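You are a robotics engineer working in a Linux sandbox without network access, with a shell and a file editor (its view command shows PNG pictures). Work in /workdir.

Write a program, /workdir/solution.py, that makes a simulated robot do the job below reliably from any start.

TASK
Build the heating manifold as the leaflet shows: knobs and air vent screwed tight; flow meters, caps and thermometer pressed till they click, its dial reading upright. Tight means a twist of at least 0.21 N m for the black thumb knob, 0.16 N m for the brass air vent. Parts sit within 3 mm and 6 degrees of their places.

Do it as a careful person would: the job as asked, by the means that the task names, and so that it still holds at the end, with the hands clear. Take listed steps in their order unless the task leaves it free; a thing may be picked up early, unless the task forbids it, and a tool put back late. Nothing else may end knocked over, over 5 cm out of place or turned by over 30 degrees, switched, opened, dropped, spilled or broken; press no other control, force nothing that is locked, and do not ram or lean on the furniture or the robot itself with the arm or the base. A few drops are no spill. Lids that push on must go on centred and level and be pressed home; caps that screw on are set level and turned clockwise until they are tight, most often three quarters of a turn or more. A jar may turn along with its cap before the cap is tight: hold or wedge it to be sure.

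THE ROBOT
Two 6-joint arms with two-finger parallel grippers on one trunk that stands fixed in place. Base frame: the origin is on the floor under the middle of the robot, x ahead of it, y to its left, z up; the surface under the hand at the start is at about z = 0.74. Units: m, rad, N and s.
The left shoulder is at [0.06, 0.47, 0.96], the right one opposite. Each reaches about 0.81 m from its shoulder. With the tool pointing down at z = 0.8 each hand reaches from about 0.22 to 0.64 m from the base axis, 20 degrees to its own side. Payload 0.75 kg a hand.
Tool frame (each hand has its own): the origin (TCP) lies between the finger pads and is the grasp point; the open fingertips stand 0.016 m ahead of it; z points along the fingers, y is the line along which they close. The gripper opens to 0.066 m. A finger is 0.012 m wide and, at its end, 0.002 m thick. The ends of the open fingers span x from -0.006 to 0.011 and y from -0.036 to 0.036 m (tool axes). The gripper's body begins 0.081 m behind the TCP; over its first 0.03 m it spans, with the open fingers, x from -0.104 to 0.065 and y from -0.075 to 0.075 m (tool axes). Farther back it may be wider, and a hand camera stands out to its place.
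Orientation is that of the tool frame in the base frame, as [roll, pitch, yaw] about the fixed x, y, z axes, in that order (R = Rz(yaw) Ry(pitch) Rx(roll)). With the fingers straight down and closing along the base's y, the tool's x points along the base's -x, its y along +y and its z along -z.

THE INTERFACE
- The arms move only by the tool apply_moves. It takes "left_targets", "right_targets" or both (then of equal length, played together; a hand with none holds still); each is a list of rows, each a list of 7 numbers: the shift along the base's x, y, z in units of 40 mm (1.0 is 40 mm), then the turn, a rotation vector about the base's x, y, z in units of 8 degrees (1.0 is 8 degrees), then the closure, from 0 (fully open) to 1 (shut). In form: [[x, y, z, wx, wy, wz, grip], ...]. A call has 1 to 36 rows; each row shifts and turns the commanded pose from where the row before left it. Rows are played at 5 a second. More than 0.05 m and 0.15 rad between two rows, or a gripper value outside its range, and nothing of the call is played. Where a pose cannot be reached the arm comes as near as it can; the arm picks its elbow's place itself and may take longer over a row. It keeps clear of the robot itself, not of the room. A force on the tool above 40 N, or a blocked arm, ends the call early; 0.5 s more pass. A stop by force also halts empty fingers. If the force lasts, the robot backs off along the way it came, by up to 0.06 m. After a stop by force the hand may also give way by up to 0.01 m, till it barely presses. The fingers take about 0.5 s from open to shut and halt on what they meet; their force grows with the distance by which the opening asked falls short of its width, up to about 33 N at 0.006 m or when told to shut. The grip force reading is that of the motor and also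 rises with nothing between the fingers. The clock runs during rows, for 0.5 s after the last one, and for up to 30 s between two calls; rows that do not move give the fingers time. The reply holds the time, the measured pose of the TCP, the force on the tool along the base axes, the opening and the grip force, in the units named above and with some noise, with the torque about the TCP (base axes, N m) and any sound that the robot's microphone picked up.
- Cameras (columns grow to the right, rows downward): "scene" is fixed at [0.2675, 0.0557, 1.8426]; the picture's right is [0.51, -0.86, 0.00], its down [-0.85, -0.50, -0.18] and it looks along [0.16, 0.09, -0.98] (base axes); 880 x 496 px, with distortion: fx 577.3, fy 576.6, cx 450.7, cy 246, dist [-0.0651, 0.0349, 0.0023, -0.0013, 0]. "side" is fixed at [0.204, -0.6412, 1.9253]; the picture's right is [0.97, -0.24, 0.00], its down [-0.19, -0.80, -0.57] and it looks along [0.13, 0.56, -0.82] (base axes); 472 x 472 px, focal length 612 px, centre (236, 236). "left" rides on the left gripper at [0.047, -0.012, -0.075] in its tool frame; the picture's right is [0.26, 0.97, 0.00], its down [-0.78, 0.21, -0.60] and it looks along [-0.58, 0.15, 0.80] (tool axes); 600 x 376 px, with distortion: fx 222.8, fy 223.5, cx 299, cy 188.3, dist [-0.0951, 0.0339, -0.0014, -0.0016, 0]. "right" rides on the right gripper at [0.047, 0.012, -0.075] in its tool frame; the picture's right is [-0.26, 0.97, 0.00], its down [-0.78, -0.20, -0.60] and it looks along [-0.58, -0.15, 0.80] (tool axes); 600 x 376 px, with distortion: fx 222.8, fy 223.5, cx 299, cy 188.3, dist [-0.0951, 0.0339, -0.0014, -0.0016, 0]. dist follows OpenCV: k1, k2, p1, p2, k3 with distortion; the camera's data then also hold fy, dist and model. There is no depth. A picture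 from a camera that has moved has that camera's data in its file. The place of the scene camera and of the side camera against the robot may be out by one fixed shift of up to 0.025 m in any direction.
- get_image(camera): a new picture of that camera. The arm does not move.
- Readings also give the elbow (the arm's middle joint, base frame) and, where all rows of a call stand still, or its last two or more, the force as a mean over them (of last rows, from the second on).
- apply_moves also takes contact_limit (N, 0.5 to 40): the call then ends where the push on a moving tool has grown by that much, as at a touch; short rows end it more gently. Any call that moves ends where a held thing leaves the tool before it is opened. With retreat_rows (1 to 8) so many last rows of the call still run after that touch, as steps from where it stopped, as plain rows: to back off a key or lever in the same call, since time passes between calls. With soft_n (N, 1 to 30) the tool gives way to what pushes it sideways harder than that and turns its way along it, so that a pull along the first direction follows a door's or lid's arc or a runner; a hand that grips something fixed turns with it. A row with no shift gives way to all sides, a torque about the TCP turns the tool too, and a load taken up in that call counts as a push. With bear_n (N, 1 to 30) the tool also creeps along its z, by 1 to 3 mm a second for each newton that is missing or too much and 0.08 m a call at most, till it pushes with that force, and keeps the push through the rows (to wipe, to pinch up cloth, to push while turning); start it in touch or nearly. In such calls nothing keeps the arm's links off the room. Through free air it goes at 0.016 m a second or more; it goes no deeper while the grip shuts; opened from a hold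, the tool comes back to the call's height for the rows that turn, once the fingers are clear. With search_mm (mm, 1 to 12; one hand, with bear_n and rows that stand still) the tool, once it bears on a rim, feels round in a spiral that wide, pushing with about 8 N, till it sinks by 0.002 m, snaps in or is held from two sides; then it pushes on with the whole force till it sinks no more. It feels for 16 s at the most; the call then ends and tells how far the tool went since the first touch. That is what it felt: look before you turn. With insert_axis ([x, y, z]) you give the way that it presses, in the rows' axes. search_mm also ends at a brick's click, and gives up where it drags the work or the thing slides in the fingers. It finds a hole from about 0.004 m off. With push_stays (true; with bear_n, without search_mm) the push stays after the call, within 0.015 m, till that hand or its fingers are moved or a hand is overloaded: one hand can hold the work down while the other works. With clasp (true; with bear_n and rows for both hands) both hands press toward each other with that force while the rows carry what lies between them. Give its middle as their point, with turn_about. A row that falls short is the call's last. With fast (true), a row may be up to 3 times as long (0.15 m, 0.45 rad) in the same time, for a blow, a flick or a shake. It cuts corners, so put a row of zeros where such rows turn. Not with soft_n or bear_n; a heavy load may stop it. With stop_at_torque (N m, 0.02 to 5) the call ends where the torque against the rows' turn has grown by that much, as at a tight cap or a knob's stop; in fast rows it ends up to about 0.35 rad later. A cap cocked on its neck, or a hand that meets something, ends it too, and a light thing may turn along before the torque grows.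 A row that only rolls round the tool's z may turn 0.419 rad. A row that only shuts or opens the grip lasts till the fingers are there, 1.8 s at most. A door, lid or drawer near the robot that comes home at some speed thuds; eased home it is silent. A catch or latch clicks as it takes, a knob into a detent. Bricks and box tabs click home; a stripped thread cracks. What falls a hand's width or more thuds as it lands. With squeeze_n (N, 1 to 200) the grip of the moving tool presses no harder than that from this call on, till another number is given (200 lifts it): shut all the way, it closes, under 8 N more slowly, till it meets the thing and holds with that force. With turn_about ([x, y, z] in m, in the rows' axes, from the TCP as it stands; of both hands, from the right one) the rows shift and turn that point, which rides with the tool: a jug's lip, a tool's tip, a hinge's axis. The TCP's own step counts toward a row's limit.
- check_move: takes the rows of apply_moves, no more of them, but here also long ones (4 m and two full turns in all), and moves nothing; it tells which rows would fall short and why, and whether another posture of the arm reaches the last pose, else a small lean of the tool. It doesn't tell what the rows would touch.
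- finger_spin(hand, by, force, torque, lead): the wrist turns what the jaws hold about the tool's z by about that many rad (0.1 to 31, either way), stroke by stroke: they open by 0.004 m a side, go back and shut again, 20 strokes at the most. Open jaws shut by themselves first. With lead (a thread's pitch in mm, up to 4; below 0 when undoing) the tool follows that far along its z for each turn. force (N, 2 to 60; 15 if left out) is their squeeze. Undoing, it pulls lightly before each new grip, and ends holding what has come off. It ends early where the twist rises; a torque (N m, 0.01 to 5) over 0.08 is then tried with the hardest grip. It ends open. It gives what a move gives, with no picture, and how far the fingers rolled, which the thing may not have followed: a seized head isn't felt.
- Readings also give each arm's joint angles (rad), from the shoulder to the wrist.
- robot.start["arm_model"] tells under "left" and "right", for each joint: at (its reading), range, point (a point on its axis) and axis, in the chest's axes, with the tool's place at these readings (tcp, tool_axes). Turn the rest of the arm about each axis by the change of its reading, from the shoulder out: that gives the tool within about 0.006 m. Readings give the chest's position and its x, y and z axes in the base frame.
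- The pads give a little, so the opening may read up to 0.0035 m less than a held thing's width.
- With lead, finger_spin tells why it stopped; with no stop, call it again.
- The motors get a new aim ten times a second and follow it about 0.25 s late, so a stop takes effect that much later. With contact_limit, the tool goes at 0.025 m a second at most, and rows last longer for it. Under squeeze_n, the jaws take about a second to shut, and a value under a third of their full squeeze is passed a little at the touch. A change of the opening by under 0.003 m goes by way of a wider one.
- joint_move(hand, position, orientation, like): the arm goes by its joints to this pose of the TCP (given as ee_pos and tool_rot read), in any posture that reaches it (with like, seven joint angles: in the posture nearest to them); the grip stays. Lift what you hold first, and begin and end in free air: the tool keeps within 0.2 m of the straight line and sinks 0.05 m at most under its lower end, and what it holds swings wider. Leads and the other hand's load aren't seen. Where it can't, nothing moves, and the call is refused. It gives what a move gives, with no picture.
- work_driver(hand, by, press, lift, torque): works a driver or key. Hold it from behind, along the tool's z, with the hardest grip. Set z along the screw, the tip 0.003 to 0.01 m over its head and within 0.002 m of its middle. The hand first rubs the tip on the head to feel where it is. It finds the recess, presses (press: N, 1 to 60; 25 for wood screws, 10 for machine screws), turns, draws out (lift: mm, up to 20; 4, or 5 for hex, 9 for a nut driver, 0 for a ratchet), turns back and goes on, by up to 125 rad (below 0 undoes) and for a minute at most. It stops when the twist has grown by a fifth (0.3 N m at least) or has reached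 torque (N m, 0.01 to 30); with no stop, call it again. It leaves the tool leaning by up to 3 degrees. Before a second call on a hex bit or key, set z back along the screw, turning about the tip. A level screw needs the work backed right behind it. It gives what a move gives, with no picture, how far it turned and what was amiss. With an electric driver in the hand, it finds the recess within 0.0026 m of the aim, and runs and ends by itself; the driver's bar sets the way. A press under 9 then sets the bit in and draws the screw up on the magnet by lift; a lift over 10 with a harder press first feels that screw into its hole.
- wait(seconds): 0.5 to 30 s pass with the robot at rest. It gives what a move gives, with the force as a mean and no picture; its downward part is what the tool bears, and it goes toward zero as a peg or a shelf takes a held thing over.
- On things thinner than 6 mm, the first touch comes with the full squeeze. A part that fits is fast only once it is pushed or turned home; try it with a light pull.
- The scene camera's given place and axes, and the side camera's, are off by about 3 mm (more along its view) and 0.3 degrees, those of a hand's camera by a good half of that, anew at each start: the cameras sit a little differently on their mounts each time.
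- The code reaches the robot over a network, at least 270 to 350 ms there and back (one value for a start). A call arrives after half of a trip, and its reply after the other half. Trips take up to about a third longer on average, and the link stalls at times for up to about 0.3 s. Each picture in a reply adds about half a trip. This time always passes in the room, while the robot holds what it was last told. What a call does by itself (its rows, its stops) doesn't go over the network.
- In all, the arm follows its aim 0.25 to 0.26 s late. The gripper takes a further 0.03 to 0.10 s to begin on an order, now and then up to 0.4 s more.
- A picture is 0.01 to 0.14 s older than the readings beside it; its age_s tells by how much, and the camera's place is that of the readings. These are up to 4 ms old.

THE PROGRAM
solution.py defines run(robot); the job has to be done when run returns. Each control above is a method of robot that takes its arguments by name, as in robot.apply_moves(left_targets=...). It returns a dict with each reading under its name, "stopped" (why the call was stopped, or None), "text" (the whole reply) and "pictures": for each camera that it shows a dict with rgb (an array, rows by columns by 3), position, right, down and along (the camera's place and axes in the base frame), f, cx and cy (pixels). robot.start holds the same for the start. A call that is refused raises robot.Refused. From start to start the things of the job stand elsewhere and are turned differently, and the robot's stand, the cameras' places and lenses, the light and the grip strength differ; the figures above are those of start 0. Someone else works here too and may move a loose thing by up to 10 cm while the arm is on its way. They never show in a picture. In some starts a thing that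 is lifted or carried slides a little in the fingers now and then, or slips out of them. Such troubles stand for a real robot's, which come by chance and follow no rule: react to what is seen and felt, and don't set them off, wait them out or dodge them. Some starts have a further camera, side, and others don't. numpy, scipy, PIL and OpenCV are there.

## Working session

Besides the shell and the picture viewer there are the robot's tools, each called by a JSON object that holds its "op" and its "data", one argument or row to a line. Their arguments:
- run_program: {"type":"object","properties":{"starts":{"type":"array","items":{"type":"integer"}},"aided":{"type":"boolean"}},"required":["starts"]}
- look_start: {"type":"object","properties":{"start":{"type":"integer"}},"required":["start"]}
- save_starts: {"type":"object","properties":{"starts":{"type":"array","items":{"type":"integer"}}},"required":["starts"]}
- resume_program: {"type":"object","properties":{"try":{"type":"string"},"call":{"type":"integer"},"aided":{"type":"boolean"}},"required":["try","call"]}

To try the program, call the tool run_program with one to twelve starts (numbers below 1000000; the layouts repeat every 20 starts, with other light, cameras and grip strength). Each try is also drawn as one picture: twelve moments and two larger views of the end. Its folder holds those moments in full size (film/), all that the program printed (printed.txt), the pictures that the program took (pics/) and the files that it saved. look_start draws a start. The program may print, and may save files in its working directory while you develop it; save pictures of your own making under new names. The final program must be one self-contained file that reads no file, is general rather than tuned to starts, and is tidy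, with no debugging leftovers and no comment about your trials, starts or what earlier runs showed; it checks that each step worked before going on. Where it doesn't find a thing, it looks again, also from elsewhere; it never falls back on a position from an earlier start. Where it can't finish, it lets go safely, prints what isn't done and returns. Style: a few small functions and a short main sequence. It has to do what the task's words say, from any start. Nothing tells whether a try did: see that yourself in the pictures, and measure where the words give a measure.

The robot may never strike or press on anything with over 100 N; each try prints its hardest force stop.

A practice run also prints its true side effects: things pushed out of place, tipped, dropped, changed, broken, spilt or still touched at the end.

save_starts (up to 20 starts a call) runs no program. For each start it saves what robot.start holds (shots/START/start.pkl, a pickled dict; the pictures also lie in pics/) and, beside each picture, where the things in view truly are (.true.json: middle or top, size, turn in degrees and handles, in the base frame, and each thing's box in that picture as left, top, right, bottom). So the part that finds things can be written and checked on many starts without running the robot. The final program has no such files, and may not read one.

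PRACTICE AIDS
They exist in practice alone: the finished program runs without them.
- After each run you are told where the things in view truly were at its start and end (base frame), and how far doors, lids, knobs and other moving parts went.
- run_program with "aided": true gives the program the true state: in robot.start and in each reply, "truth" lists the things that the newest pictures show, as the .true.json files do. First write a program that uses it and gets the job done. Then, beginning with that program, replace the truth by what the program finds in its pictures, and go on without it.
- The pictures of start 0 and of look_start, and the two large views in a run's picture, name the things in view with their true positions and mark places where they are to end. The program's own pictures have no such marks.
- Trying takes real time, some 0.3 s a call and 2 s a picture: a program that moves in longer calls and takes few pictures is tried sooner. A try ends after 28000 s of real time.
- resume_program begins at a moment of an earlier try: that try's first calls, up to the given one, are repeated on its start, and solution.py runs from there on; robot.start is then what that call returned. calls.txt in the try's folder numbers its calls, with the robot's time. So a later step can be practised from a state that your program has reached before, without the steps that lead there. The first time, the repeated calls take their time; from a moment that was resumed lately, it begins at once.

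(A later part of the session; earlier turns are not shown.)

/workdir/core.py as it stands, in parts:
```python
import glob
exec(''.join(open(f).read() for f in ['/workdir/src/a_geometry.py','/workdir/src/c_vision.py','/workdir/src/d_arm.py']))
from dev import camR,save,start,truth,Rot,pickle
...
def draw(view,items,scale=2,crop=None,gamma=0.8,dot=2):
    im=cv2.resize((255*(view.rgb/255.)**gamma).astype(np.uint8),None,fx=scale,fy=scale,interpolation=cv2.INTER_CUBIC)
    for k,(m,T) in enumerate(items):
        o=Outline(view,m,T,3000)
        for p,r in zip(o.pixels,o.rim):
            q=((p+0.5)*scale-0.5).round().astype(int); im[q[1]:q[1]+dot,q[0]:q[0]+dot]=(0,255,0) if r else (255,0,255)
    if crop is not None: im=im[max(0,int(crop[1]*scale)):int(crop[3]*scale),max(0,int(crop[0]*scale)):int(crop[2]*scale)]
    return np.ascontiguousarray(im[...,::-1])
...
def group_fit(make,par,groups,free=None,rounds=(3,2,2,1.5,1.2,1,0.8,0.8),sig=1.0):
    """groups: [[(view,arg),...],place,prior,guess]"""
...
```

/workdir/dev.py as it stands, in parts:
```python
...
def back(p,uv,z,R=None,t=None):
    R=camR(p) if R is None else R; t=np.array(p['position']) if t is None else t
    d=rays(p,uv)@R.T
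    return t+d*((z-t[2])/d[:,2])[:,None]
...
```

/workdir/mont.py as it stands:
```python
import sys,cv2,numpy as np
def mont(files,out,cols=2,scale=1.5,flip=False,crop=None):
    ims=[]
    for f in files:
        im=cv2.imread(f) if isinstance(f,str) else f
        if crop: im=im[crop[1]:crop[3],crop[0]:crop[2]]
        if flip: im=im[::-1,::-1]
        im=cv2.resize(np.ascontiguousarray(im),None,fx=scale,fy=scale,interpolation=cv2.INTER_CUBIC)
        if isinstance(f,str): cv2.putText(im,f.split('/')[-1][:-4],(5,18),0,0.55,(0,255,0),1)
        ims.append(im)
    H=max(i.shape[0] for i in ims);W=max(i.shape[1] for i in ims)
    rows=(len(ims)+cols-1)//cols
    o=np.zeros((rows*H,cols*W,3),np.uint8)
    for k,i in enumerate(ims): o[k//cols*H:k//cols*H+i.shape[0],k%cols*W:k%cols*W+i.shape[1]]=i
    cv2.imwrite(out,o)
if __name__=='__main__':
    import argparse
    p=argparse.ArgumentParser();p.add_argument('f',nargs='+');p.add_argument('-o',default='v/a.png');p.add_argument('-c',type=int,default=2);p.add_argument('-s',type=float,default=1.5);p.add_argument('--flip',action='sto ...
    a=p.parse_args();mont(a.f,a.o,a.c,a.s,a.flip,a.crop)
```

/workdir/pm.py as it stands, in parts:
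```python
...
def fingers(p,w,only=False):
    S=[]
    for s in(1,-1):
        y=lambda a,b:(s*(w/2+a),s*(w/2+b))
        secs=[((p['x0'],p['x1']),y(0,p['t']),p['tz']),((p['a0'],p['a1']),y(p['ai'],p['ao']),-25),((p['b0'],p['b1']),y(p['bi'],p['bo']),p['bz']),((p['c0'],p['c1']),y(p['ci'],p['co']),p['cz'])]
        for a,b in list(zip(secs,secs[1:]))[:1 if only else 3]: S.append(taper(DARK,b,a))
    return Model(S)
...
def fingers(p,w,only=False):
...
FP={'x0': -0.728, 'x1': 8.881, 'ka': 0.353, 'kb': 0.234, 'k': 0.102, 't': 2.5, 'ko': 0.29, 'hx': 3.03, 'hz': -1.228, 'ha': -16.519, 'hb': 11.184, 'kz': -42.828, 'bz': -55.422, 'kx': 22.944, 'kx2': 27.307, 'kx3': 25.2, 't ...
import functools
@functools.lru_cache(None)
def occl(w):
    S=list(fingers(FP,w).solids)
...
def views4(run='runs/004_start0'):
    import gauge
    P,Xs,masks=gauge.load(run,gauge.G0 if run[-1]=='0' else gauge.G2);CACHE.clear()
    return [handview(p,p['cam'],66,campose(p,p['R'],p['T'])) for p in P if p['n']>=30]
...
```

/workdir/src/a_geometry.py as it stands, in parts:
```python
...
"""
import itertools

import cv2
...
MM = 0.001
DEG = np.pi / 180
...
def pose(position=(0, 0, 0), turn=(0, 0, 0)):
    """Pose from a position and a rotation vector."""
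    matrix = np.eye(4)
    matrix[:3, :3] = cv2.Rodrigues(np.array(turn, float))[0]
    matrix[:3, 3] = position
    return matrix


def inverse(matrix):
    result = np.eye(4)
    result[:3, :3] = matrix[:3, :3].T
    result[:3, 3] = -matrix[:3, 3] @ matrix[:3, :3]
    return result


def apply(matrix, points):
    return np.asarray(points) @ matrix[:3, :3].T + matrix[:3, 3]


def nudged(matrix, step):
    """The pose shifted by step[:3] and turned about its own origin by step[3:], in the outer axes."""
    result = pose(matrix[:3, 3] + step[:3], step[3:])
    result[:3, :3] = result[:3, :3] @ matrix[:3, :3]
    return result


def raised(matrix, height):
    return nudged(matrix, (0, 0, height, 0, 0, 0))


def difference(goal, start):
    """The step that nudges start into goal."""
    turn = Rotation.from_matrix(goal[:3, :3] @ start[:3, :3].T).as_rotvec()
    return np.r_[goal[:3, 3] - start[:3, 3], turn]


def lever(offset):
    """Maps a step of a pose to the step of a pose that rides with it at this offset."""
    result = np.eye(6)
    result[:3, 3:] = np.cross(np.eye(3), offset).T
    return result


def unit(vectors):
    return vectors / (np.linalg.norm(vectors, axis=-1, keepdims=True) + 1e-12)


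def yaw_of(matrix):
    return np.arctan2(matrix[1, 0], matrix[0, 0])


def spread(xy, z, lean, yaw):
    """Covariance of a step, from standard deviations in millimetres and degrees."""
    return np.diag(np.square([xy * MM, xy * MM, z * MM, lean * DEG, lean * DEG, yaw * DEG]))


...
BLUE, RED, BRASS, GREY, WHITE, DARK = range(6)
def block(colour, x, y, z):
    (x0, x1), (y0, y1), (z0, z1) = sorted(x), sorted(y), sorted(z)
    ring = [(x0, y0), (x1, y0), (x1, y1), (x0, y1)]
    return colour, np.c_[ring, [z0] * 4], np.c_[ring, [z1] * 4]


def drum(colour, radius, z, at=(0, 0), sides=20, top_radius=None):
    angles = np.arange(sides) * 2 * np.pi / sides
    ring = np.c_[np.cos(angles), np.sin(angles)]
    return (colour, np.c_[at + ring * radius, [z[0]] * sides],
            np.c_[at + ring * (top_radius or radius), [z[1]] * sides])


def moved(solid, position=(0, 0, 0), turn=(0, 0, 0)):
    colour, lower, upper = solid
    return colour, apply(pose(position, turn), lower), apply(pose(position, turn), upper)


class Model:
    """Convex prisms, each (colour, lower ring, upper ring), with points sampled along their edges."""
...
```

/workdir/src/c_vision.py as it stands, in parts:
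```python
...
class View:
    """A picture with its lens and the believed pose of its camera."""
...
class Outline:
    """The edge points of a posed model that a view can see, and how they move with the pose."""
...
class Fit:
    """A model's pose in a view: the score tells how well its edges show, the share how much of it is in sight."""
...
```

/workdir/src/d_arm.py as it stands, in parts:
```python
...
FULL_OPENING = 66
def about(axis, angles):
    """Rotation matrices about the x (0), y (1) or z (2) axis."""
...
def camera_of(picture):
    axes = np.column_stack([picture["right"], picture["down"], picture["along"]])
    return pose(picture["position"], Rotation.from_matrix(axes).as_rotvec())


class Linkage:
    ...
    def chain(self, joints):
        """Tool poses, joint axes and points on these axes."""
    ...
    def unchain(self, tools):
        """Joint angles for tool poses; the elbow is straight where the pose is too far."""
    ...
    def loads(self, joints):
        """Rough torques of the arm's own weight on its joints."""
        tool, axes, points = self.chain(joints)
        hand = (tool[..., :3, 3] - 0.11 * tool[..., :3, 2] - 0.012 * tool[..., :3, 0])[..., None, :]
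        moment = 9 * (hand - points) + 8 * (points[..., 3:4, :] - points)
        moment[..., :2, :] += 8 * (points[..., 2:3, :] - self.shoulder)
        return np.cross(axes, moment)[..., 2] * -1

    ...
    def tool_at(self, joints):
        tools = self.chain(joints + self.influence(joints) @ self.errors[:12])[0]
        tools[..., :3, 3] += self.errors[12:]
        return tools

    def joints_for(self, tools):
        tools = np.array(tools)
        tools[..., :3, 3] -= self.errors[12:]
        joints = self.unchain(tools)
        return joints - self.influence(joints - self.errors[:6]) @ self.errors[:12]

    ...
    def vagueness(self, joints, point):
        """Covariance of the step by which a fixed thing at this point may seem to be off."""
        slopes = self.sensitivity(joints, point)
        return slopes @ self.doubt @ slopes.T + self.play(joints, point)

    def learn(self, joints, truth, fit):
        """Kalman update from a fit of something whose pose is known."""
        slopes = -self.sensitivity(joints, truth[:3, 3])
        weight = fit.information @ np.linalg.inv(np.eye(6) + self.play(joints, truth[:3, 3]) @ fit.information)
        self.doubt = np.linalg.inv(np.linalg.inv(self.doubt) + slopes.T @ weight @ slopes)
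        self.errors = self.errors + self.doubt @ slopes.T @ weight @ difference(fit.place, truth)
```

View /workdir/v/a.png

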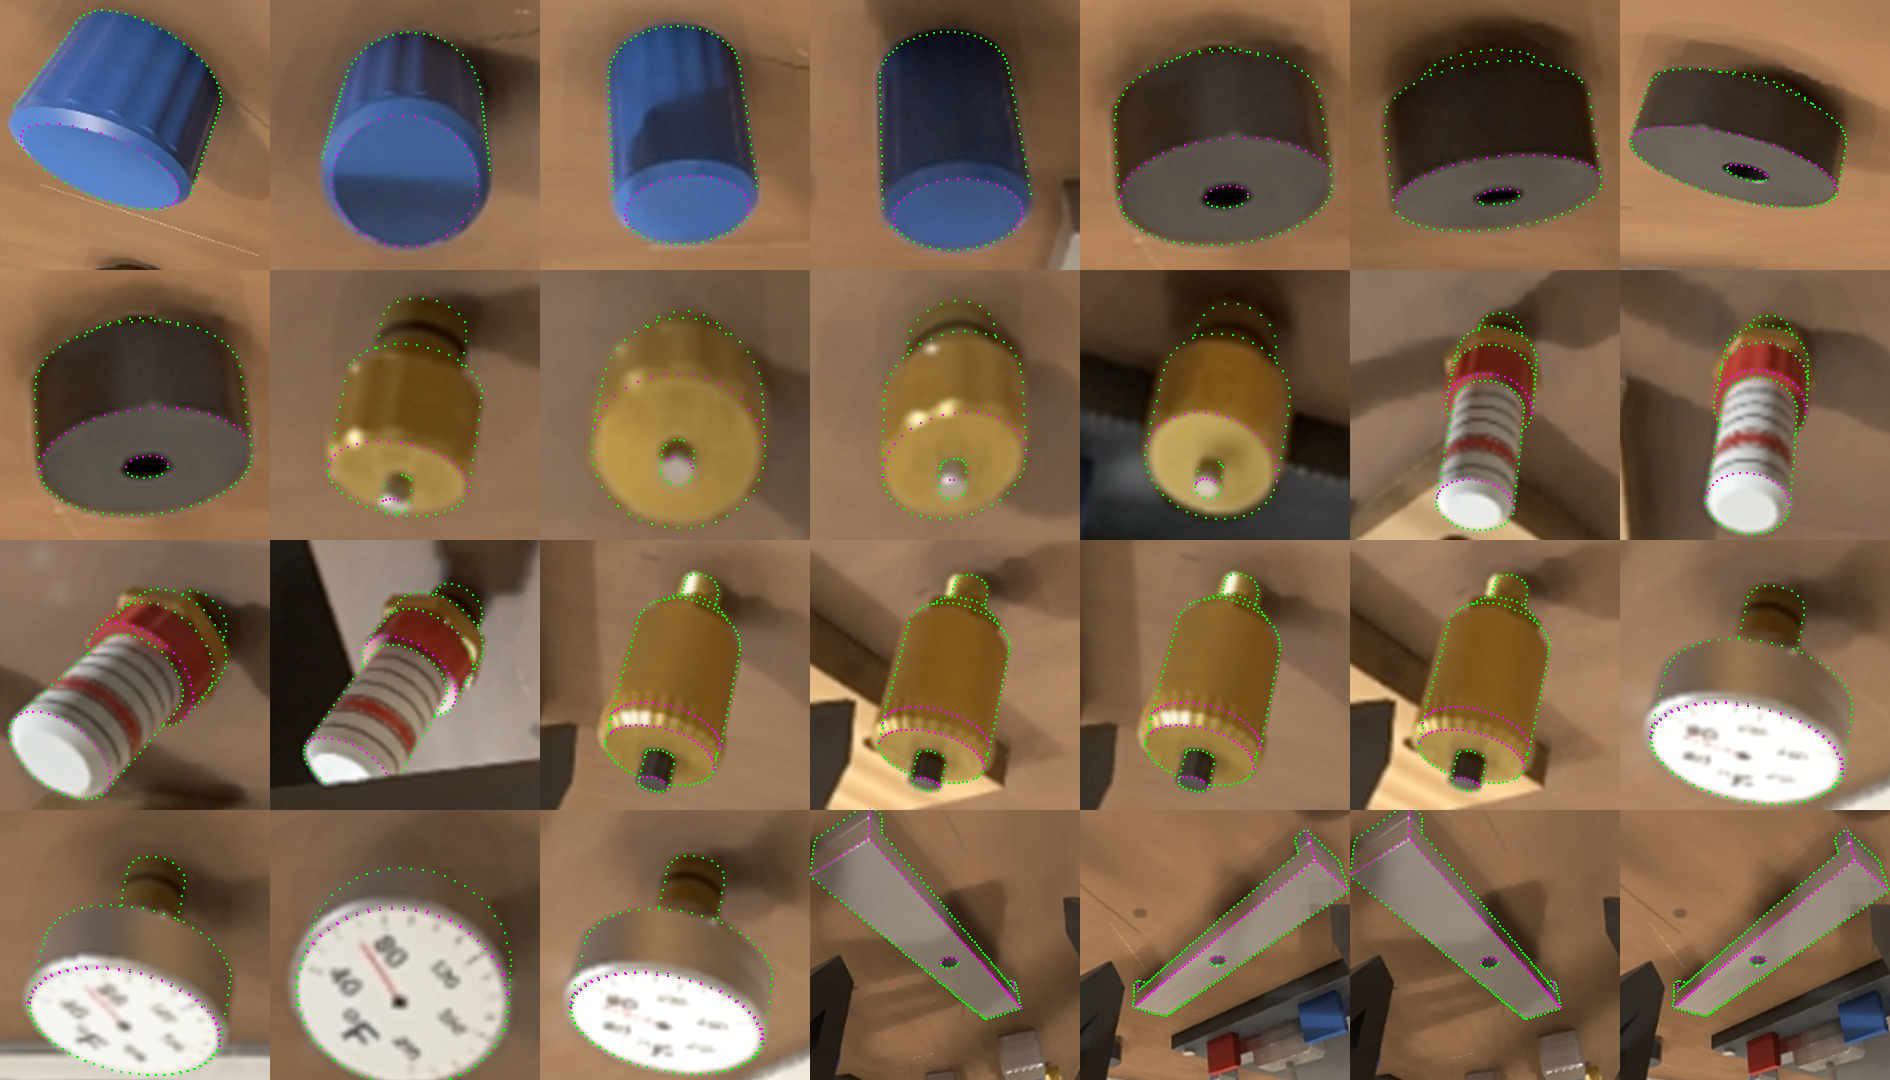

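```bash
cd /workdir && cat >> pm.py <<'E'
RP=dict(l=148,w=52,h=16,px=54,py=27,r=6)
def rack(p,arg=None): return Model([block(BRASS,(-p['l'],p['l']),(-p['w'],p['w']),(0,p['h']))]+[drum(DARK,p['r'],(p['h'],p['h']+.1),(i*p['px'],j*p['py']),12) for i in range(-2,3) for j in(-1,1)])
E
cat > /tmp/a.py <<'E'
from pm import *
V=views4();T=pose((0.447,0.345,0.7387));m=rack(RP)
vs=sorted([v for v in V if Outline(v,m,T).share>.5],key=lambda v:np.linalg.norm(v.camera[:3,3]-T[:3,3]));print(len(vs))
G=[[[(v,None) for v in vs],T,spread(6,1,1,2),T]]
par=group_fit(rack,RP,G,rounds=(6,5,4,3,3,2,2,2,1.5,1.2,1,1,.8),sig=3)
print(G[0][1].round(4))
mont([draw(v,[(rack(par),G[0][1])],1,dot=1) for v in vs[:6]],'v/a.png',3,1)
E
time python3 - < /tmp/a.py
```

```text
12
l=146.65(0.17), w=52.50(0.07), h=18.32(0.15), px=50.68(0.10), py=29.93(0.17), r=5.49(0.12)
[[ 1.      0.0012  0.0033  0.4458]
 [-0.0011  1.     -0.0099  0.3449]
 [-0.0033  0.0099  0.9999  0.7402]
 [ 0.      0.      0.      1.    ]]
real	0m3.738s
user	0m7.091s
sys	0m0.227s
```

View /workdir/v/a.png

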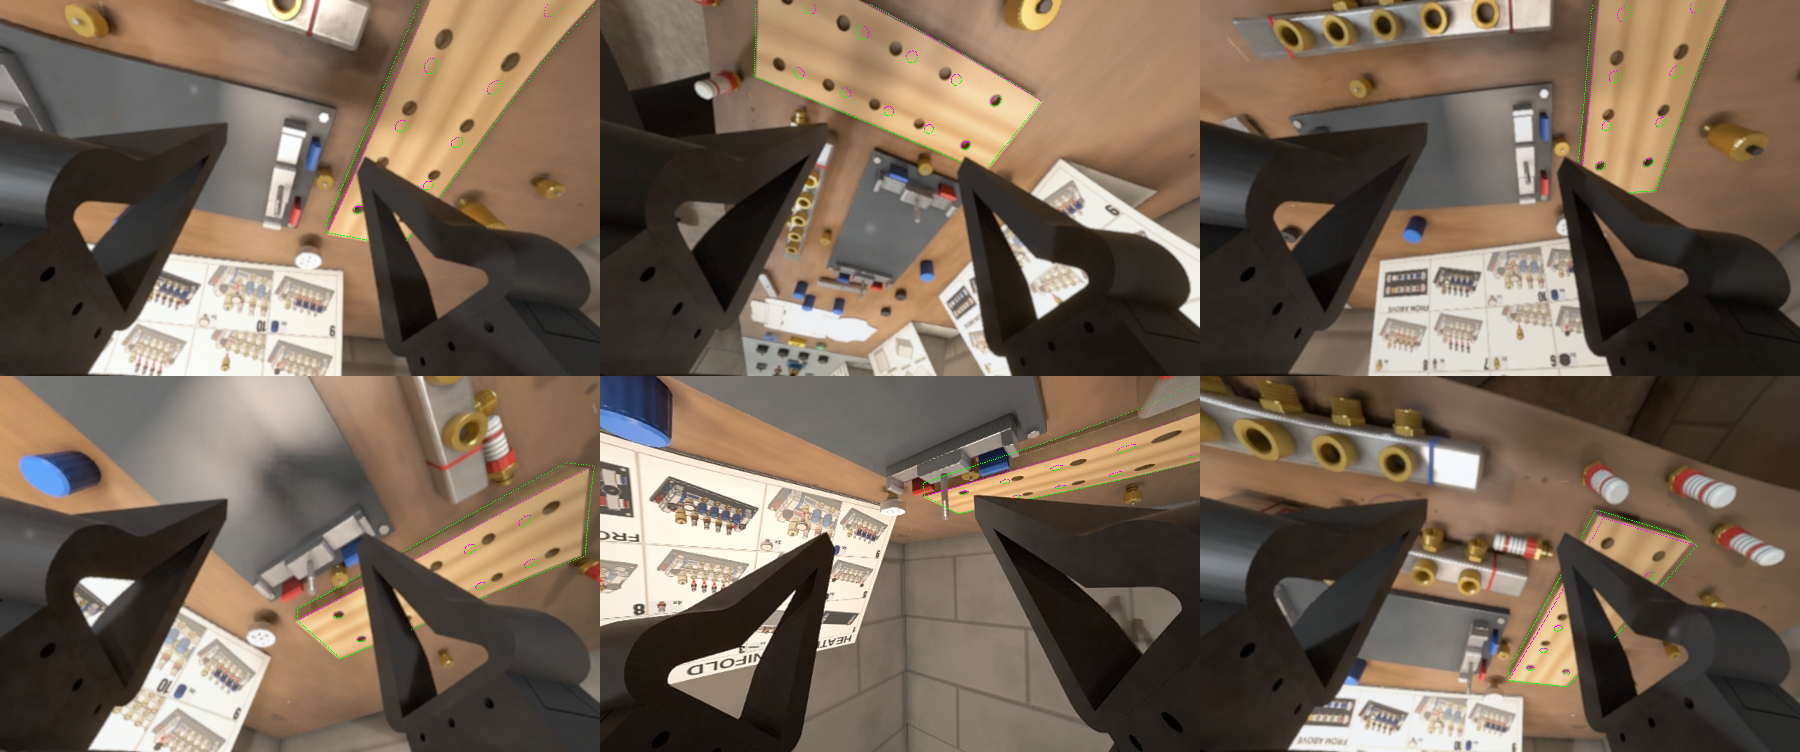

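```bash
cd /workdir && cat >> pm.py <<'E'
RP=dict(l=146.6,w=52.5,h=18.3,py=30,x0=101,x1=37,x2=-18,x3=-71,x4=-124,**{'r%d%d'%(i,j):6 for i in range(5) for j in(0,1)})
def rack(p,arg=None): return Model([block(BRASS,(-p['l'],p['l']),(-p['w'],p['w']),(0,p['h']))]+[drum(DARK,p['r%d%d'%(i,j)],(p['h'],p['h']+.1),(p['x%d'%i],(2*j-1)*p['py']),12) for i in range(5) for j in(0,1)])
E
cat > /tmp/a.py <<'E'
from pm import *
for run,T in(('runs/004_start0',pose((0.446,0.345,0.74))),('runs/004_start2',pose((0.396,0.295,0.74)))):
  V=views4(run);m=rack(RP)
  vs=sorted([v for v in V if Outline(v,m,T).share>.5],key=lambda v:np.linalg.norm(v.camera[:3,3]-T[:3,3]));print(len(vs))
  G=[[[(v,None) for v in vs],T,spread(6,1,1,2),T]]
  par=group_fit(rack,RP,G,rounds=(4,3,3,2,2,2,1.5,1.2,1,1,.8),sig=3)
  print(G[0][1].round(4))
E
time python3 - < /tmp/a.py
```

```text
12
l=147.72(0.16), w=52.44(0.07), h=18.08(0.14), py=29.80(0.07), x0=99.75(0.25), x1=36.21(0.21), x2=-18.43(0.19), x3=-70.98(0.19), x4=-123.41(0.20), r00=5.61(0.19), r01=5.54(0.20), r10=5.89(0.16), r11=5.76(0.15), r20=6.04(0.11), r21=5.96(0.11), r30=6.13(0.10), r31=6.06(0.10), r40=6.06(0.11), r41=6.10(0.17)
[[ 1.000e+00 -1.000e-04  3.300e-03  4.475e-01]
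 [ 1.000e-04  1.000e+00 -6.300e-03  3.448e-01]
 [-3.300e-03  6.300e-03  1.000e+00  7.401e-01]
 [ 0.000e+00  0.000e+00  0.000e+00  1.000e+00]]
8
l=148.97(0.15), w=52.37(0.07), h=17.04(0.27), py=29.74(0.06), x0=98.10(0.23), x1=34.44(0.19), x2=-19.96(0.19), x3=-72.72(0.19), x4=-125.72(0.19), r00=5.97(0.17), r01=6.06(0.22), r10=6.10(0.13), r11=6.23(0.13), r20=6.34(0.12), r21=6.35(0.11), r30=6.04(0.13), r31=6.31(0.12), r40=6.16(0.13), r41=6.33(0.12)
[[ 0.9999  0.0115  0.012   0.4004]
 [-0.0114  0.9999 -0.0057  0.2914]
 [-0.0121  0.0055  0.9999  0.7407]
 [ 0.      0.      0.      1.    ]]
real	0m11.295s
user	0m21.971s
sys	0m0.367s
```

```bash
cd /workdir && python3 - <<'E'
s=open('src/a_geometry.py').read()
s=s.replace('''def drum(colour''','''def wedge(colour, lower, upper):
    """A solid between two level rectangles, each (x range, y range, z)."""
    return (colour, *(block(colour, x, y, (z, z))[1] for x, y, z in (lower, upper)))


def drum(colour''')
s=s.replace('''def moved(solid''','''def bore(radius, z, at=(0, 0)):
    """The dark mouth of a hole."""
    return drum(DARK, radius, (z, z + 0.1), at, 20 if radius > 4 else 12)


def moved(solid''')
s=s.replace("import itertools\n","import functools\nimport itertools\n")
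open('src/a_geometry.py','w').write(s)
E
cat > src/b_models.py <<'E'


# ---------------------------------------------------------------- the things on the bench

PORTS = (84, 42, 0, -42, -84)
SLOT, SADDLE, SADDLE_TOP, BAR_HEIGHT, PORT_TOP = 37, 122, 22, 30, 44
RACK_TOP = 18
RACK_HOLES = list(itertools.product((99, 35.5, -19, -71.8, -124.5), (-29.8, 29.8)))


def plate_model():
    solids = [block(DARK, (-78, 78), (-156, 156), (0, 10))]
    for end in (1, -1):
        y = (end * (SADDLE - 10), end * (SADDLE + 10))
        solids += [block(GREY, (-60, 60), y, (10, SADDLE_TOP)), block(GREY, (-21.4, 21.4), y, (SADDLE_TOP, 31)),
                   wedge(GREY, ((-21.4, 21.4), y, 31), ((-19, 19), y, 34)), drum(GREY, 3, (34, 74), (0, end * SADDLE), 12)]
        for row, colour in ((1, RED), (-1, BLUE)):
            solids += [drum(GREY, 4.4, (10, 14), (row * 69, end * 146), 12),
                       block(colour, (row * 25, row * 49), (end * 141, end * 148), (10, 34)),
                       block(GREY, (row * 52.6, row * 60), y, (SADDLE_TOP, 31)),
                       wedge(GREY, ((row * 52.6, row * 60), y, 31), ((row * 55, row * 60), y, 34))]
    return Model(solids)


def bar_model(band):
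    def beam(colour, y, half):
        ring = np.array([(2.5 - half, -half), (half - 2.5, -half), (half, 2.5 - half), (half, half - 2.5)])
        x, z = np.vstack([ring, -ring]).T
        return (colour, *(np.c_[x, [end] * 8, z + BAR_HEIGHT / 2] for end in sorted(y, reverse=True)))

    solids = [beam(GREY, (-139, 139), 15), beam(band, (102.5, 105.5), 15.15), beam(band, (-102.5, -105.5), 15.15)]
    for y in PORTS:
        solids += [drum(BRASS, 10.7, (BAR_HEIGHT, PORT_TOP), (0, y)), bore(6, PORT_TOP, (0, y))]
    for y, (radius, span) in itertools.product(PORTS[:4], ((10.5, (15, 21)), (8, (21, 30)))):
        solids.append(moved(drum(BRASS, radius, span, sides=12), (0, y, 15), (0, -np.pi / 2, 0)))
    return Model(solids)


def turned(*steps, more=()):
    """A turned part from its steps: colour, radius, lower and upper height, and the upper radius of a cone."""
    return Model([drum(colour, radius, (low, high), top_radius=max(cone, default=None))
                  for colour, radius, low, high, *cone in steps] + list(more), 1.5)


@functools.lru_cache(None)
def finger_model(opening, solid=False):
    """Both fingers in the tool's frame: their open frames, or their bulk, which hides things."""
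    solids = []
    for side in (1, -1):
        def cut(x, z):
            return x, (side * (opening / 2 + 0.102 * (16 - z)), side * (opening / 2 + 2.5 + 0.29 * (16 - z))), z
        solids += [wedge(DARK, cut((-6.8, 12.9), -1.2), cut((-0.7, 8.9), 16)),
                   wedge(DARK, cut((-25.9, -16.5), -55.4), cut((-6.8, 3), -1.2)),
                   wedge(DARK, cut((11.2, 22.6), -42.8), cut((3, 12.9), -1.2)),
                   wedge(DARK, cut((22.9, 27.3), -55.4), cut((11.2, 25.2), -42.8)),
                   wedge(DARK, cut((-25, 26), -66), cut((-25.9, 27.3), -55.4))]
        if solid:
            solids += [wedge(DARK, cut((-22, 14), -46), cut((-6, 6), -1.2)),
                       block(DARK, (-27, 30.5), (side * (opening / 2 + 6), side * (opening / 2 + 33)), (-81, -46))]
    return Model(solids, 50 if solid else 2)


PLATE = plate_model()
RACK = Model([block(BRASS, (-148, 148), (-52.5, 52.5), (0, RACK_TOP))] + [bore(6, RACK_TOP, at) for at in RACK_HOLES])
MODELS = {
    "supply bar": bar_model(RED),
    "return bar": bar_model(BLUE),
    "bridge": Model([block(GREY, (-58, 58), (-10, 10), (7, 15)), block(GREY, (53, 58), (-10, 10), (0, 7)),
                     block(GREY, (-58, -53), (-10, 10), (0, 7)), bore(3.6, 15)]),
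    "knob": turned((DARK, 8.5, 0, 5), (DARK, 14.4, 5, 18.5), more=[bore(3, 18.5)]),
    "vent": turned((BRASS, 5.2, 0, 12), (BRASS, 9.6, 12, 18.5), (BRASS, 14.2, 18.5, 56), (DARK, 3.6, 56, 64.5)),
    "flow meter": turned((BRASS, 5.6, 0, 11), (BRASS, 10.5, 11, 18), (RED, 9.6, 18, 28.5), (WHITE, 7.7, 28.5, 55.5),
                         (WHITE, 7.7, 55.5, 58, 6)),
    "insert": turned((BRASS, 5.6, 0, 10.5), (BRASS, 9.1, 10.5, 24.5), (GREY, 1.7, 24.5, 28.7)),
    "cap": turned((BLUE, 14, 0, 32.5), (BLUE, 14, 32.5, 35, 12)),
    "thermometer": turned((BRASS, 5.6, 0, 21), (GREY, 17.5, 21, 33.5), (WHITE, 17, 33.5, 33.6)),
}
E
cat >> src/d_arm.py <<'E'


def eased(count):
    """Shares of the way after each of so many rows, starting and ending gently."""
    share = np.arange(1, count + 1) / count
    return 0.35 * share + 0.65 * share * share * (3 - 2 * share)


def straight(start, goal, pace=0.025):
    """Tool poses, one a row, on the straight way to the goal."""
    step = difference(goal, start)
    count = int(max(np.linalg.norm(step[:3]) / pace, np.linalg.norm(step[3:]) / (3.5 * pace))) + 1
    return np.array([nudged(start, step * share) for share in eased(count)])


class Arm(Linkage):
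    """Moves one arm and looks through its camera."""

    def __init__(self, robot, name):
        super().__init__(robot.start, name)
        self.robot, self.name = robot, name
        self.slack, self.closure = np.zeros(6), 0.0
        self.note(robot.start)
        picture = robot.start["pictures"][name]
        self.lens = self.mount = inverse(self.chain(self.joints)[0]) @ camera_of(picture)
        self.lens_doubt = spread(1.7, 1.7, 0.15, 0.15)
        self.find_fingers(picture)

    def note(self, reply):
        self.reply = reply
        turn = Rotation.from_euler("xyz", reply[self.name + "_tool_rot"]).as_rotvec()
        self.joints = self.unchain(pose(reply[self.name + "_ee_pos"], turn))
        self.opening = reply[self.name + "_gripper_width"] / MM
        return reply

    @property
    def tool(self):
        return self.tool_at(self.joints)

    def find_fingers(self, picture):
        """Learns how the camera sits on the gripper from a picture of the open fingers."""
        fit = Fit(View(picture, self.lens), finger_model(FULL_OPENING), np.eye(4), self.lens_doubt)
        if fit.score > 0.25:
            self.lens = inverse(fit.place) @ self.lens
            self.lens_doubt = np.linalg.inv(np.linalg.inv(self.lens_doubt) + 0.1 * fit.information)

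    def look(self):
        self.picture = self.robot.get_image(camera=self.name)["pictures"][self.name]
        self.joints = self.unchain(camera_of(self.picture) @ inverse(self.mount))
        return self.view()

    def view(self):
        """The last picture, seen from where the camera is now believed to have been."""
        return View(self.picture, self.tool @ self.lens, [(finger_model(round(self.opening), True), self.tool)])

    def play_rows(self, steps, **options):
        rows = [[*map(float, step[:3] / 0.04), *map(float, step[3:] / (8 * DEG)), self.closure] for step in steps]
        return self.note(self.robot.apply_moves(**{self.name + "_targets": rows}, **options))

    def follow(self, path, still=1, **options):
        """Runs through joint angles, one set a row, leading each joint by what its friction holds back."""
        bands = np.abs(self.loads(path)) * [0, 0.0011, 0.0003, 0, 0, 0] + [0.003, 0.004, 0.001, 0.002, 0.001, 0.001]
        aims = [self.joints + self.slack]
        for before, joints, band in zip([self.joints, *path], path, bands):
            self.slack = np.clip(self.slack + 5.5 * (joints - before), -band, band)
            aims.append(joints + self.slack)
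        tools = self.chain(np.array(aims))[0]
        steps = []
        for start, end in zip(tools, tools[1:]):
            step = difference(end, start)
            count = int(max(np.linalg.norm(step[:3]) / 0.049, np.linalg.norm(step[3:]) / 0.148)) + 1
            steps += [step / count] * count
        steps += [np.zeros(6)] * still
        for first in range(0, len(steps), 36):
            if self.play_rows(steps[first:first + 36], **options)["stopped"]:
                break
        return self.reply

    def slide(self, goal, pace=0.025, **options):
        """Moves the tool straight to the goal."""
        return self.follow(self.joints_for(straight(self.tool, goal, pace)), **options)

    def settle(self, goal, across=1.0, upward=2.0, tries=5):
        """Slides to the goal until the readings lie within so many millimetres of it."""
        for _ in range(tries):
            miss = difference(goal, self.tool)
            if np.hypot(*miss[:2]) < across * MM and abs(miss[2]) < upward * MM and np.linalg.norm(miss[3:]) < 1.2 * DEG:
                return True
            if self.slide(goal, 0.015)["stopped"]:
                break
        return False

    def swing(self, joints):
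        """Joint angles, one set a row, on the straight way through joint space."""
        count = int(np.max(np.abs(joints - self.joints) / [0.055, 0.055, 0.07, 0.11, 0.11, 0.11])) + 1
        return self.joints + np.outer(eased(count), joints - self.joints)

    def set_fingers(self, opening, **options):
        self.closure = float(np.clip(1 - opening / FULL_OPENING, 0, 1))
        return self.play_rows([np.zeros(6)], **options)
E
sed -i "s#\['/workdir/src/a_geometry.py','/workdir/src/c_vision.py','/workdir/src/d_arm.py'\]#sorted(glob.glob('/workdir/src/[a-g]_*.py'))#" core.py
cat > spy.py <<'E'


import pickle,time,os
class Spy:
    def __init__(s,robot): s._r=robot;s.start=robot.start;s.Refused=robot.Refused;s.log=[('start',{},robot.start)];s.n=0;s.verbose=True
    def __getattr__(s,name):
        f=getattr(s._r,name)
        def call(**kw):
            r=f(**kw);s.n+=1;s.log.append((name,kw,r))
            if name!='get_image':
                extra=[l for l in r['text'].split('\n') if not l.startswith(('left_','right_','clock','chest','left joints','right joints'))]
                if extra or r['stopped']: print('      [%d t=%.0f] %s'%(s.n,r['clock'],name),r['stopped'],'|',' | '.join(extra))
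            return r
        return call
    def save(s): pickle.dump(s.log,open('log.pkl','wb'))
def mm(T): 
    z=T[:3,2];return '(%.1f %.1f %.1f | lean %.1f %.1f yaw %.1f)'%(*(T[:3,3]*1000),z[0]/DEG,z[1]/DEG,yaw_of(T)/DEG)
def st(d): return '[%.1f %.1f %.1f | %.1f %.1f %.1f]'%(*(d[:3]*1000),*(d[3:]/DEG))
SHOT=[0]
def shot(tag,view,items=(),scale=1.5):
    im=cv2.resize((255*(view.rgb/255.)**0.8).astype(np.uint8),None,fx=scale,fy=scale,interpolation=cv2.INTER_CUBIC)
    for m,T in items:
        o=Outline(view,m,T,1500)
        for p,r in zip(o.pixels,o.rim):
            q=((p+0.5)*scale-0.5).round().astype(int); im[q[1]:q[1]+1,q[0]:q[0]+2]=(0,255,0) if r else (255,0,255)
    SHOT[0]+=1;cv2.putText(im,'%d %s'%(SHOT[0],tag),(5,18),0,0.55,(0,255,0),1)
    cv2.imwrite('s%03d.jpg'%SHOT[0],im[...,::-1],[1,92])
E
cat > explib2.py <<'E'

PAD=np.array([3.5,0,8])*MM
def grasp(point,heading,tilt):
    T=np.eye(4);T[:3,:3]=about(2,heading*DEG)@about(1,np.pi-tilt*DEG);T[:3,3]=np.array(point)*MM-T[:3,:3]@PAD;return T
def radial(a,T): return np.degrees(np.arctan2(*(T[:3,3]-a.shoulder)[1::-1]))
def travel(a,goal,z=0.95):
    up=raised(a.tool,max(0,z-a.tool[2,3]));g=raised(goal,max(0,z-goal[2,3]))
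    for T in(up,g):
        while a.joints_for(T)[2]<0.45: T[:2,3]-=0.005*unit((T[:3,3]-a.shoulder)[:2])
    a.slide(up,still=0);a.follow(np.r_[a.swing(a.joints_for(g)),a.joints_for(straight(g,goal))])
    print('  travel miss',st(difference(goal,a.tool)),a.joints.round(2))
def settle(a,goal,**k):
    n=a.robot.n;ok=a.settle(goal,**k);print('  settle',ok,a.robot.n-n,st(difference(goal,a.tool)))
def calibrate(a,PL,save=False):
    for p,h,t in [((0,-a.side*60,170),0,20),((0,0,150),a.side*50,30),((0,-a.side*60,150),a.side*90,25)]:
        travel(a,PL@grasp(p,h,t),0.92);v=a.look();a.find_fingers(a.picture);v=a.view()
        f=Fit(v,PLATE,PL,a.vagueness(a.joints,PL[:3,3]));print('cal',round(f.score,2),round(f.share,2),st(difference(f.place,PL)));a.learn(a.joints,PL,f)
        if save: shot('cal',v,[(PLATE,f.place)])
def locate(a,kind,T,pr,tag='',occl=()):
    v=a.look();v.occluders+=list(occl);f=Fit(v,MODELS[kind],T,pr);print('fit',kind,round(f.score,2),round(f.share,2),mm(f.place),st(difference(f.place,T)));shot(tag+kind,v,[(MODELS[kind],f.place)]);return f.place
def inhand(a,kind,held,wide=1):
    v=a.look();R=a.tool[:3,:3];P=np.zeros((6,6));P[:3,:3]=P[3:,3:]=R
    T=a.tool@held;Lv=lever(T[:3,3]-apply(a.tool,PAD))
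    pr=Lv@P@np.diag(np.square([2*MM,.7*MM,2*MM,2*DEG,4*DEG,2*DEG]))@P.T@Lv.T*wide**2
    f=Fit(v,MODELS[kind],T,pr);print('inhand',kind,round(f.score,2),round(f.share,2),mm(f.place),st(difference(f.place,T)),'w',a.opening);shot('held '+kind,v,[(MODELS[kind],f.place)])
    return inverse(a.tool)@f.place,v
def force(a): return np.round(a.reply.get(a.name+'_mean force',a.reply[a.name+'_ft_force']),1),a.reply[a.name+'_moment']
def pick(a,kind,T,G,width,pr=None,**kw):
    travel(a,raised(T@G,0.05));T=locate(a,kind,T,spread(5,1.5,.4,2 if kind[-3:] in('bar','dge') else 0) if pr is None else pr)
    settle(a,raised(T@G,0.035),across=2,upward=8)
    a.slide(T@G,0.012);print('  down',st(difference(T@G,a.tool)));settle(a,T@G)
    T=locate(a,kind,T,spread(1.5,1,.3,.5),'at ');settle(a,T@G,across=1.3)
    a.set_fingers(width+8);a.set_fingers(0,**kw);print('  shut',a.opening,a.reply[a.name+'_grip_force'],force(a))
    held=inverse(a.tool)@T;g=raised(a.tool,0.06);a.slide(g,0.012,still=3);print('  lift',st(difference(g,a.tool)),a.opening,force(a))
    return inhand(a,kind,held)[0]
def truth_of(a,name):
    for t in a.reply.get('truth',[]):
        if name in t['name']: print('   truth',t)
E
cat > exp.py <<'E'
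def run(robot):
    robot=Spy(robot)
    try:
        L=Arm(robot,'left');R=Arm(robot,'right');PL=pose((0.527,0.10,0.74))
        travel(R,grasp((300,-400,1000),20,0),1.0)
        calibrate(L,PL,True)
        for kind,T,x,G in(('supply bar',pose((0.3815,0.113,0.74),(0,0,-2*DEG)),37,grasp((-7.5,0,17),-90,25)),('return bar',pose((0.2975,0.049,0.74),(0,0,4*DEG)),-37,grasp((0,21,24),-90,15))):
            held=pick(L,kind,T,G,45)
            goal=PL@pose((x*MM,0,22*MM));travel(L,raised(goal,0.045)@inverse(held),0.88);settle(L,raised(goal,0.03)@inverse(held))
            held,v=inhand(L,kind,held);v.occluders.append((MODELS[kind],L.tool@held))
            f=Fit(v,PLATE,PL,L.vagueness(L.joints,PL[:3,3]));print('plate',f.score,f.share,st(difference(f.place,PL)));shot('plate',v,[(PLATE,f.place)])
            goal=f.place@pose((x*MM,0,22*MM));settle(L,raised(goal,0.018)@inverse(held),across=0.8)
            for dz in(8,0,-6):
                L.slide(raised(goal,dz*MM)@inverse(held),0.005,still=3);print('lower',dz,st(difference(L.tool@held,goal)),force(L))
            inhand(L,kind,held)
            L.set_fingers(56);L.slide(raised(L.tool,0.05),0.012);L.set_fingers(66);locate(L,kind,goal,spread(2,2,1,1),'end ')
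    finally: robot.save()
E
cat > mk.sh <<'E'
#!/bin/sh
cd /workdir; cat src/[a-g]_*.py spy.py explib2.py exp.py > solution.py
E
chmod +x mk.sh; ./mk.sh; python3 -c "import solution"
```

```text
(no output)
```

{"op": "run_program", "data": {
  "starts": [0]
}}

```text
start 0: the program ran to its end; ended at 123 s after 73 calls; force stops 0; side effects: none; picture: runs/008_start0/film.png
truly, at the start (base frame, m): red-banded supply bar middle [0.374, 0.113, 0.762], turned -92.0 degrees; blue-banded return bar middle [0.29, 0.049, 0.762], turned -86.0 degrees; clamp bridge middle [0.331, -0.21, 0.747], turned 17.0 degrees; clamp bridge middle [0.5, -0.119, 0.747], turned 98.0 degrees; brass valve insert middle [0.367, 0.492, 0.754], turned -83.0 degrees; brass valve insert middle [0.518, 0.265, 0.754], turned -8.0 degrees; brass valve insert middle [0.428, 0.056, 0.754], turned -10.0 degrees; brass valve insert middle [0.468, 0.516, 0.754], turned -95.0 degrees; black thumb knob middle [0.644, -0.203, 0.749], turned 107.0 degrees; black thumb knob middle [0.64, -0.092, 0.749], turned -36.0 degrees; flow meter middle [0.255, 0.349, 0.769], turned 24.0 degrees; blue valve cap middle [0.515, -0.217, 0.757], turned -168.0 degrees; flow meter middle [0.271, 0.276, 0.769], turned 14.0 degrees; blue valve cap middle [0.639, 0.044, 0.757], turned -170.0 degrees; flow meter middle [0.286, 0.43, 0.769], turned -91.0 degrees; blue valve cap middle [0.41, -0.175, 0.757], turned -148.0 degrees
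truly, at the end (base frame, m): red-banded supply bar middle [0.556, 0.099, 0.786], turned -90.0 degrees; blue-banded return bar middle [0.482, 0.1, 0.786], turned -90.0 degrees; clamp bridge middle [0.331, -0.21, 0.747], turned 17.0 degrees; clamp bridge middle [0.5, -0.119, 0.747], turned 98.0 degrees; brass valve insert middle [0.367, 0.492, 0.754], turned -83.0 degrees; brass valve insert middle [0.428, 0.056, 0.754], turned -10.0 degrees; brass valve insert middle [0.468, 0.516, 0.754], turned -95.0 degrees; black thumb knob middle [0.644, -0.203, 0.749], turned 107.0 degrees; black thumb knob middle [0.64, -0.092, 0.749], turned -36.0 degrees; flow meter middle [0.255, 0.349, 0.769], turned 24.0 degrees; blue valve cap middle [0.515, -0.217, 0.757], turned -168.0 degrees; flow meter middle [0.271, 0.276, 0.769], turned 14.0 degrees; blue valve cap middle [0.639, 0.044, 0.757], turned -170.0 degrees; flow meter middle [0.286, 0.43, 0.769], turned -91.0 degrees; blue valve cap middle [0.41, -0.175, 0.757], turned -148.0 degrees; flow meter middle [0.351, 0.242, 0.75], turned 11.0 degrees
0.72 (380.1 117.8 790.5 | lean 0.3 -1.0 yaw -1.5) [1.5 0.5 -0.4 | -0.3 -0.4 0.4] w 44.6
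  travel miss [0.1 -0.4 4.6 | -0.1 -0.5 -0.4] [ 0.53  1.    0.79  0.39  1.18 -1.13]
  settle True 1 [0.4 -0.6 1.1 | 0.1 -0.0 -0.0]
inhand supply bar 0.41 0.72 (563.0 99.7 791.3 | lean 0.3 -0.0 yaw -0.1) [-0.3 0.1 -0.0 | 0.1 0.3 -0.1] w 44.6
plate 0.5457231230558305 0.0991277672214464 [-1.1 1.1 -1.3 | 0.3 0.2 0.1]
  settle True 1 [0.6 -0.4 -1.1 | 0.3 -0.0 0.1]
lower 8 [0.6 0.0 10.0 | -0.2 -0.5 0.2] (array([-1.8,  1.9, -0.7]), [-0.06, 0.17, -0.12])
lower 0 [0.6 0.7 1.5 | -0.0 -0.2 0.0] (array([-15.5,   9.6,   2.3]), [0.08, -0.25, 0.15])
lower -6 [0.9 0.6 1.3 | -0.0 -0.2 0.1] (array([-14. ,  10.5,  10.7]), [0.28, -0.16, 0.08])
inhand supply bar 0.42 0.72 (563.7 100.6 762.1 | lean -0.0 -0.4 yaw 0.3) [0.1 0.1 0.0 | 0.2 -0.0 0.2] w 44.6
fit supply bar 0.51 0.65 (563.1 100.2 762.3 | lean 0.1 0.0 yaw 0.2) [0.1 -0.8 1.7 | -0.3 -0.1 0.2]
  travel miss [1.6 -1.0 -10.1 | -0.2 0.9 0.0] [ 1.01  0.44  1.77  0.14  0.71 -0.59]
fit return bar 0.55 0.72 (296.5 51.3 739.2 | lean 0.3 0.1 yaw 3.6) [-1.0 2.3 -0.8 | -0.1 0.3 -0.4]
  settle True 3 [0.1 0.1 0.8 | -0.2 -0.4 -0.0]
  down [-1.0 1.2 -4.0 | 0.5 0.3 -0.0]
  settle True 2 [-0.3 -0.6 1.0 | -0.0 0.0 -0.1]
fit return bar 0.47 0.77 (296.4 51.5 738.7 | lean -0.1 0.1 yaw 3.6) [-0.1 0.2 -0.5 | 0.0 -0.5 -0.0]
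  settle True 0 [-0.4 0.4 0.3 | -0.0 -0.4 -0.0]
  shut 29.8 32.9 (array([-1.9,  3.3,  3.1]), [-0.23, -0.09, 0.06])
  lift [3.6 -3.8 9.9 | -1.2 -1.1 0.4] 29.8 (array([  1.2,  -1.9, -12.7]), [-0.11, -0.08, 0.05])
inhand return bar 0.45 0.7 (292.3 55.3 788.4 | lean 0.5 -0.4 yaw 3.3) [0.5 0.4 -0.2 | -0.7 -0.4 0.2] w 29.8
  travel miss [-1.4 1.0 0.1 | 1.0 -0.5 -0.4] [ 0.62  0.76  1.17  0.23  1.1  -1.02]
  settle False 5 [-1.1 0.2 -1.2 | 0.2 0.1 0.1]
inhand return bar 0.46 0.69 (491.1 98.6 793.5 | lean -0.1 -0.0 yaw -0.1) [0.0 0.2 0.1 | 0.3 -0.0 0.1] w 29.8
plate 0.3308173870041961 0.18914749908725811 [-0.4 -0.7 -0.5 | -0.2 0.1 0.1]
  settle False 5 [-1.7 1.2 -0.7 | 0.3 0.2 -0.2]
lower 8 [-0.5 0.6 13.5 | -0.2 -0.2 -0.2] (array([-0.1, -0.2, -1.7]), [0.18, 0.22, 0.01])
lower 0 [0.0 1.8 5.2 | 0.1 -0.1 -0.2] (array([-7.8,  7.1,  6.4]), [0.31, 0.1, -0.05])
lower -6 [1.0 1.5 4.9 | -0.0 -0.2 -0.0] (array([-12.9,  12.8,  20. ]), [0.43, 0.2, -0.1])
inhand return bar 0.47 0.7 (490.3 98.8 767.3 | lean -0.0 2.3 yaw 0.2) [-0.1 -1.0 0.7 | -2.1 0.2 0.1] w 29.8
fit return bar 0.51 0.75 (490.0 101.0 761.7 | lean -0.5 0.7 yaw 0.0) [0.3 1.7 0.2 | -0.5 -0.6 -0.1]
```

```bash
cd /workdir; ls runs/008_start0; head -22 runs/008_start0/printed.txt; python3 mont.py runs/008_start0/s0*.jpg -c 4 -s 0.53 -o v/a.png
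```

```text
calls.txt
film
film.png
log.pkl
pics
printed.txt
s001.jpg
s002.jpg
s003.jpg
s004.jpg
s005.jpg
s006.jpg
s007.jpg
s008.jpg
s009.jpg
s010.jpg
s011.jpg
s012.jpg
s013.jpg
s014.jpg
s015.jpg
s016.jpg
s017.jpg
solution.py
  travel miss [-0.4 -0.4 -11.4 | -1.2 -0.4 0.1] [ 0.27 -0.34  2.05  0.02  1.43 -0.08]
  travel miss [4.6 -2.2 12.1 | -1.0 -0.7 0.0] [ 0.66  0.59  1.26 -0.25  1.05  0.76]
cal 0.54 0.52 [3.4 0.6 1.2 | 1.0 -0.7 1.2]
  travel miss [-0.6 -1.5 -1.1 | 1.1 -1.1 0.2] [ 0.63  0.6   1.32  0.19  0.74 -0.34]
cal 0.54 0.5 [-1.6 -1.3 -1.3 | -0.1 0.2 -0.1]
  travel miss [-0.7 0.6 -4.4 | 0.9 -0.9 0.1] [ 0.46  0.66  1.16  0.43  1.17 -1.24]
cal 0.55 0.54 [-0.2 0.6 -1.9 | 0.3 0.1 0.2]
  travel miss [1.3 0.5 -6.8 | 0.2 0.3 0.7] [ 0.73  0.48  1.8   0.54  0.66 -1.28]
fit supply bar 0.53 0.63 (381.1 115.4 738.2 | lean 0.3 -0.1 yaw -1.8) [-0.4 2.4 -1.8 | 0.1 0.3 0.2]
  settle True 3 [1.0 0.4 0.8 | -0.2 0.0 0.4]
  down [-1.0 3.0 -4.5 | 0.8 0.7 -0.1]
  settle True 2 [0.8 -0.5 1.6 | -0.1 -0.2 0.1]
fit supply bar 0.41 0.72 (381.0 115.5 738.5 | lean -0.0 -0.3 yaw -1.7) [-0.1 0.1 0.3 | 0.2 -0.3 0.1]
  settle True 0 [0.8 0.4 1.0 | 0.1 -0.4 0.2]
  shut 44.6 33.0 (array([ 1.4, -1. , -0.5]), [0.31, 0.18, -0.15])
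  lift [2.0 -2.3 8.3 | -1.0 -0.8 0.2] 44.6 (array([  1.8,  -1.7, -13.1]), [-0.14, -0.12, 0.12])
inhand supply bar 0.4 0.72 (380.1 117.8 790.5 | lean 0.3 -1.0 yaw -1.5) [1.5 0.5 -0.4 | -0.3 -0.4 0.4] w 44.6
  travel miss [0.1 -0.4 4.6 | -0.1 -0.5 -0.4] [ 0.53  1.    0.79  0.39  1.18 -1.13]
  settle True 1 [0.4 -0.6 1.1 | 0.1 -0.0 -0.0]
inhand supply bar 0.41 0.72 (563.0 99.7 791.3 | lean 0.3 -0.0 yaw -0.1) [-0.3 0.1 -0.0 | 0.1 0.3 -0.1] w 44.6
plate 0.5457231230558305 0.0991277672214464 [-1.1 1.1 -1.3 | 0.3 0.2 0.1]
  settle True 1 [0.6 -0.4 -1.1 | 0.3 -0.0 0.1]
```

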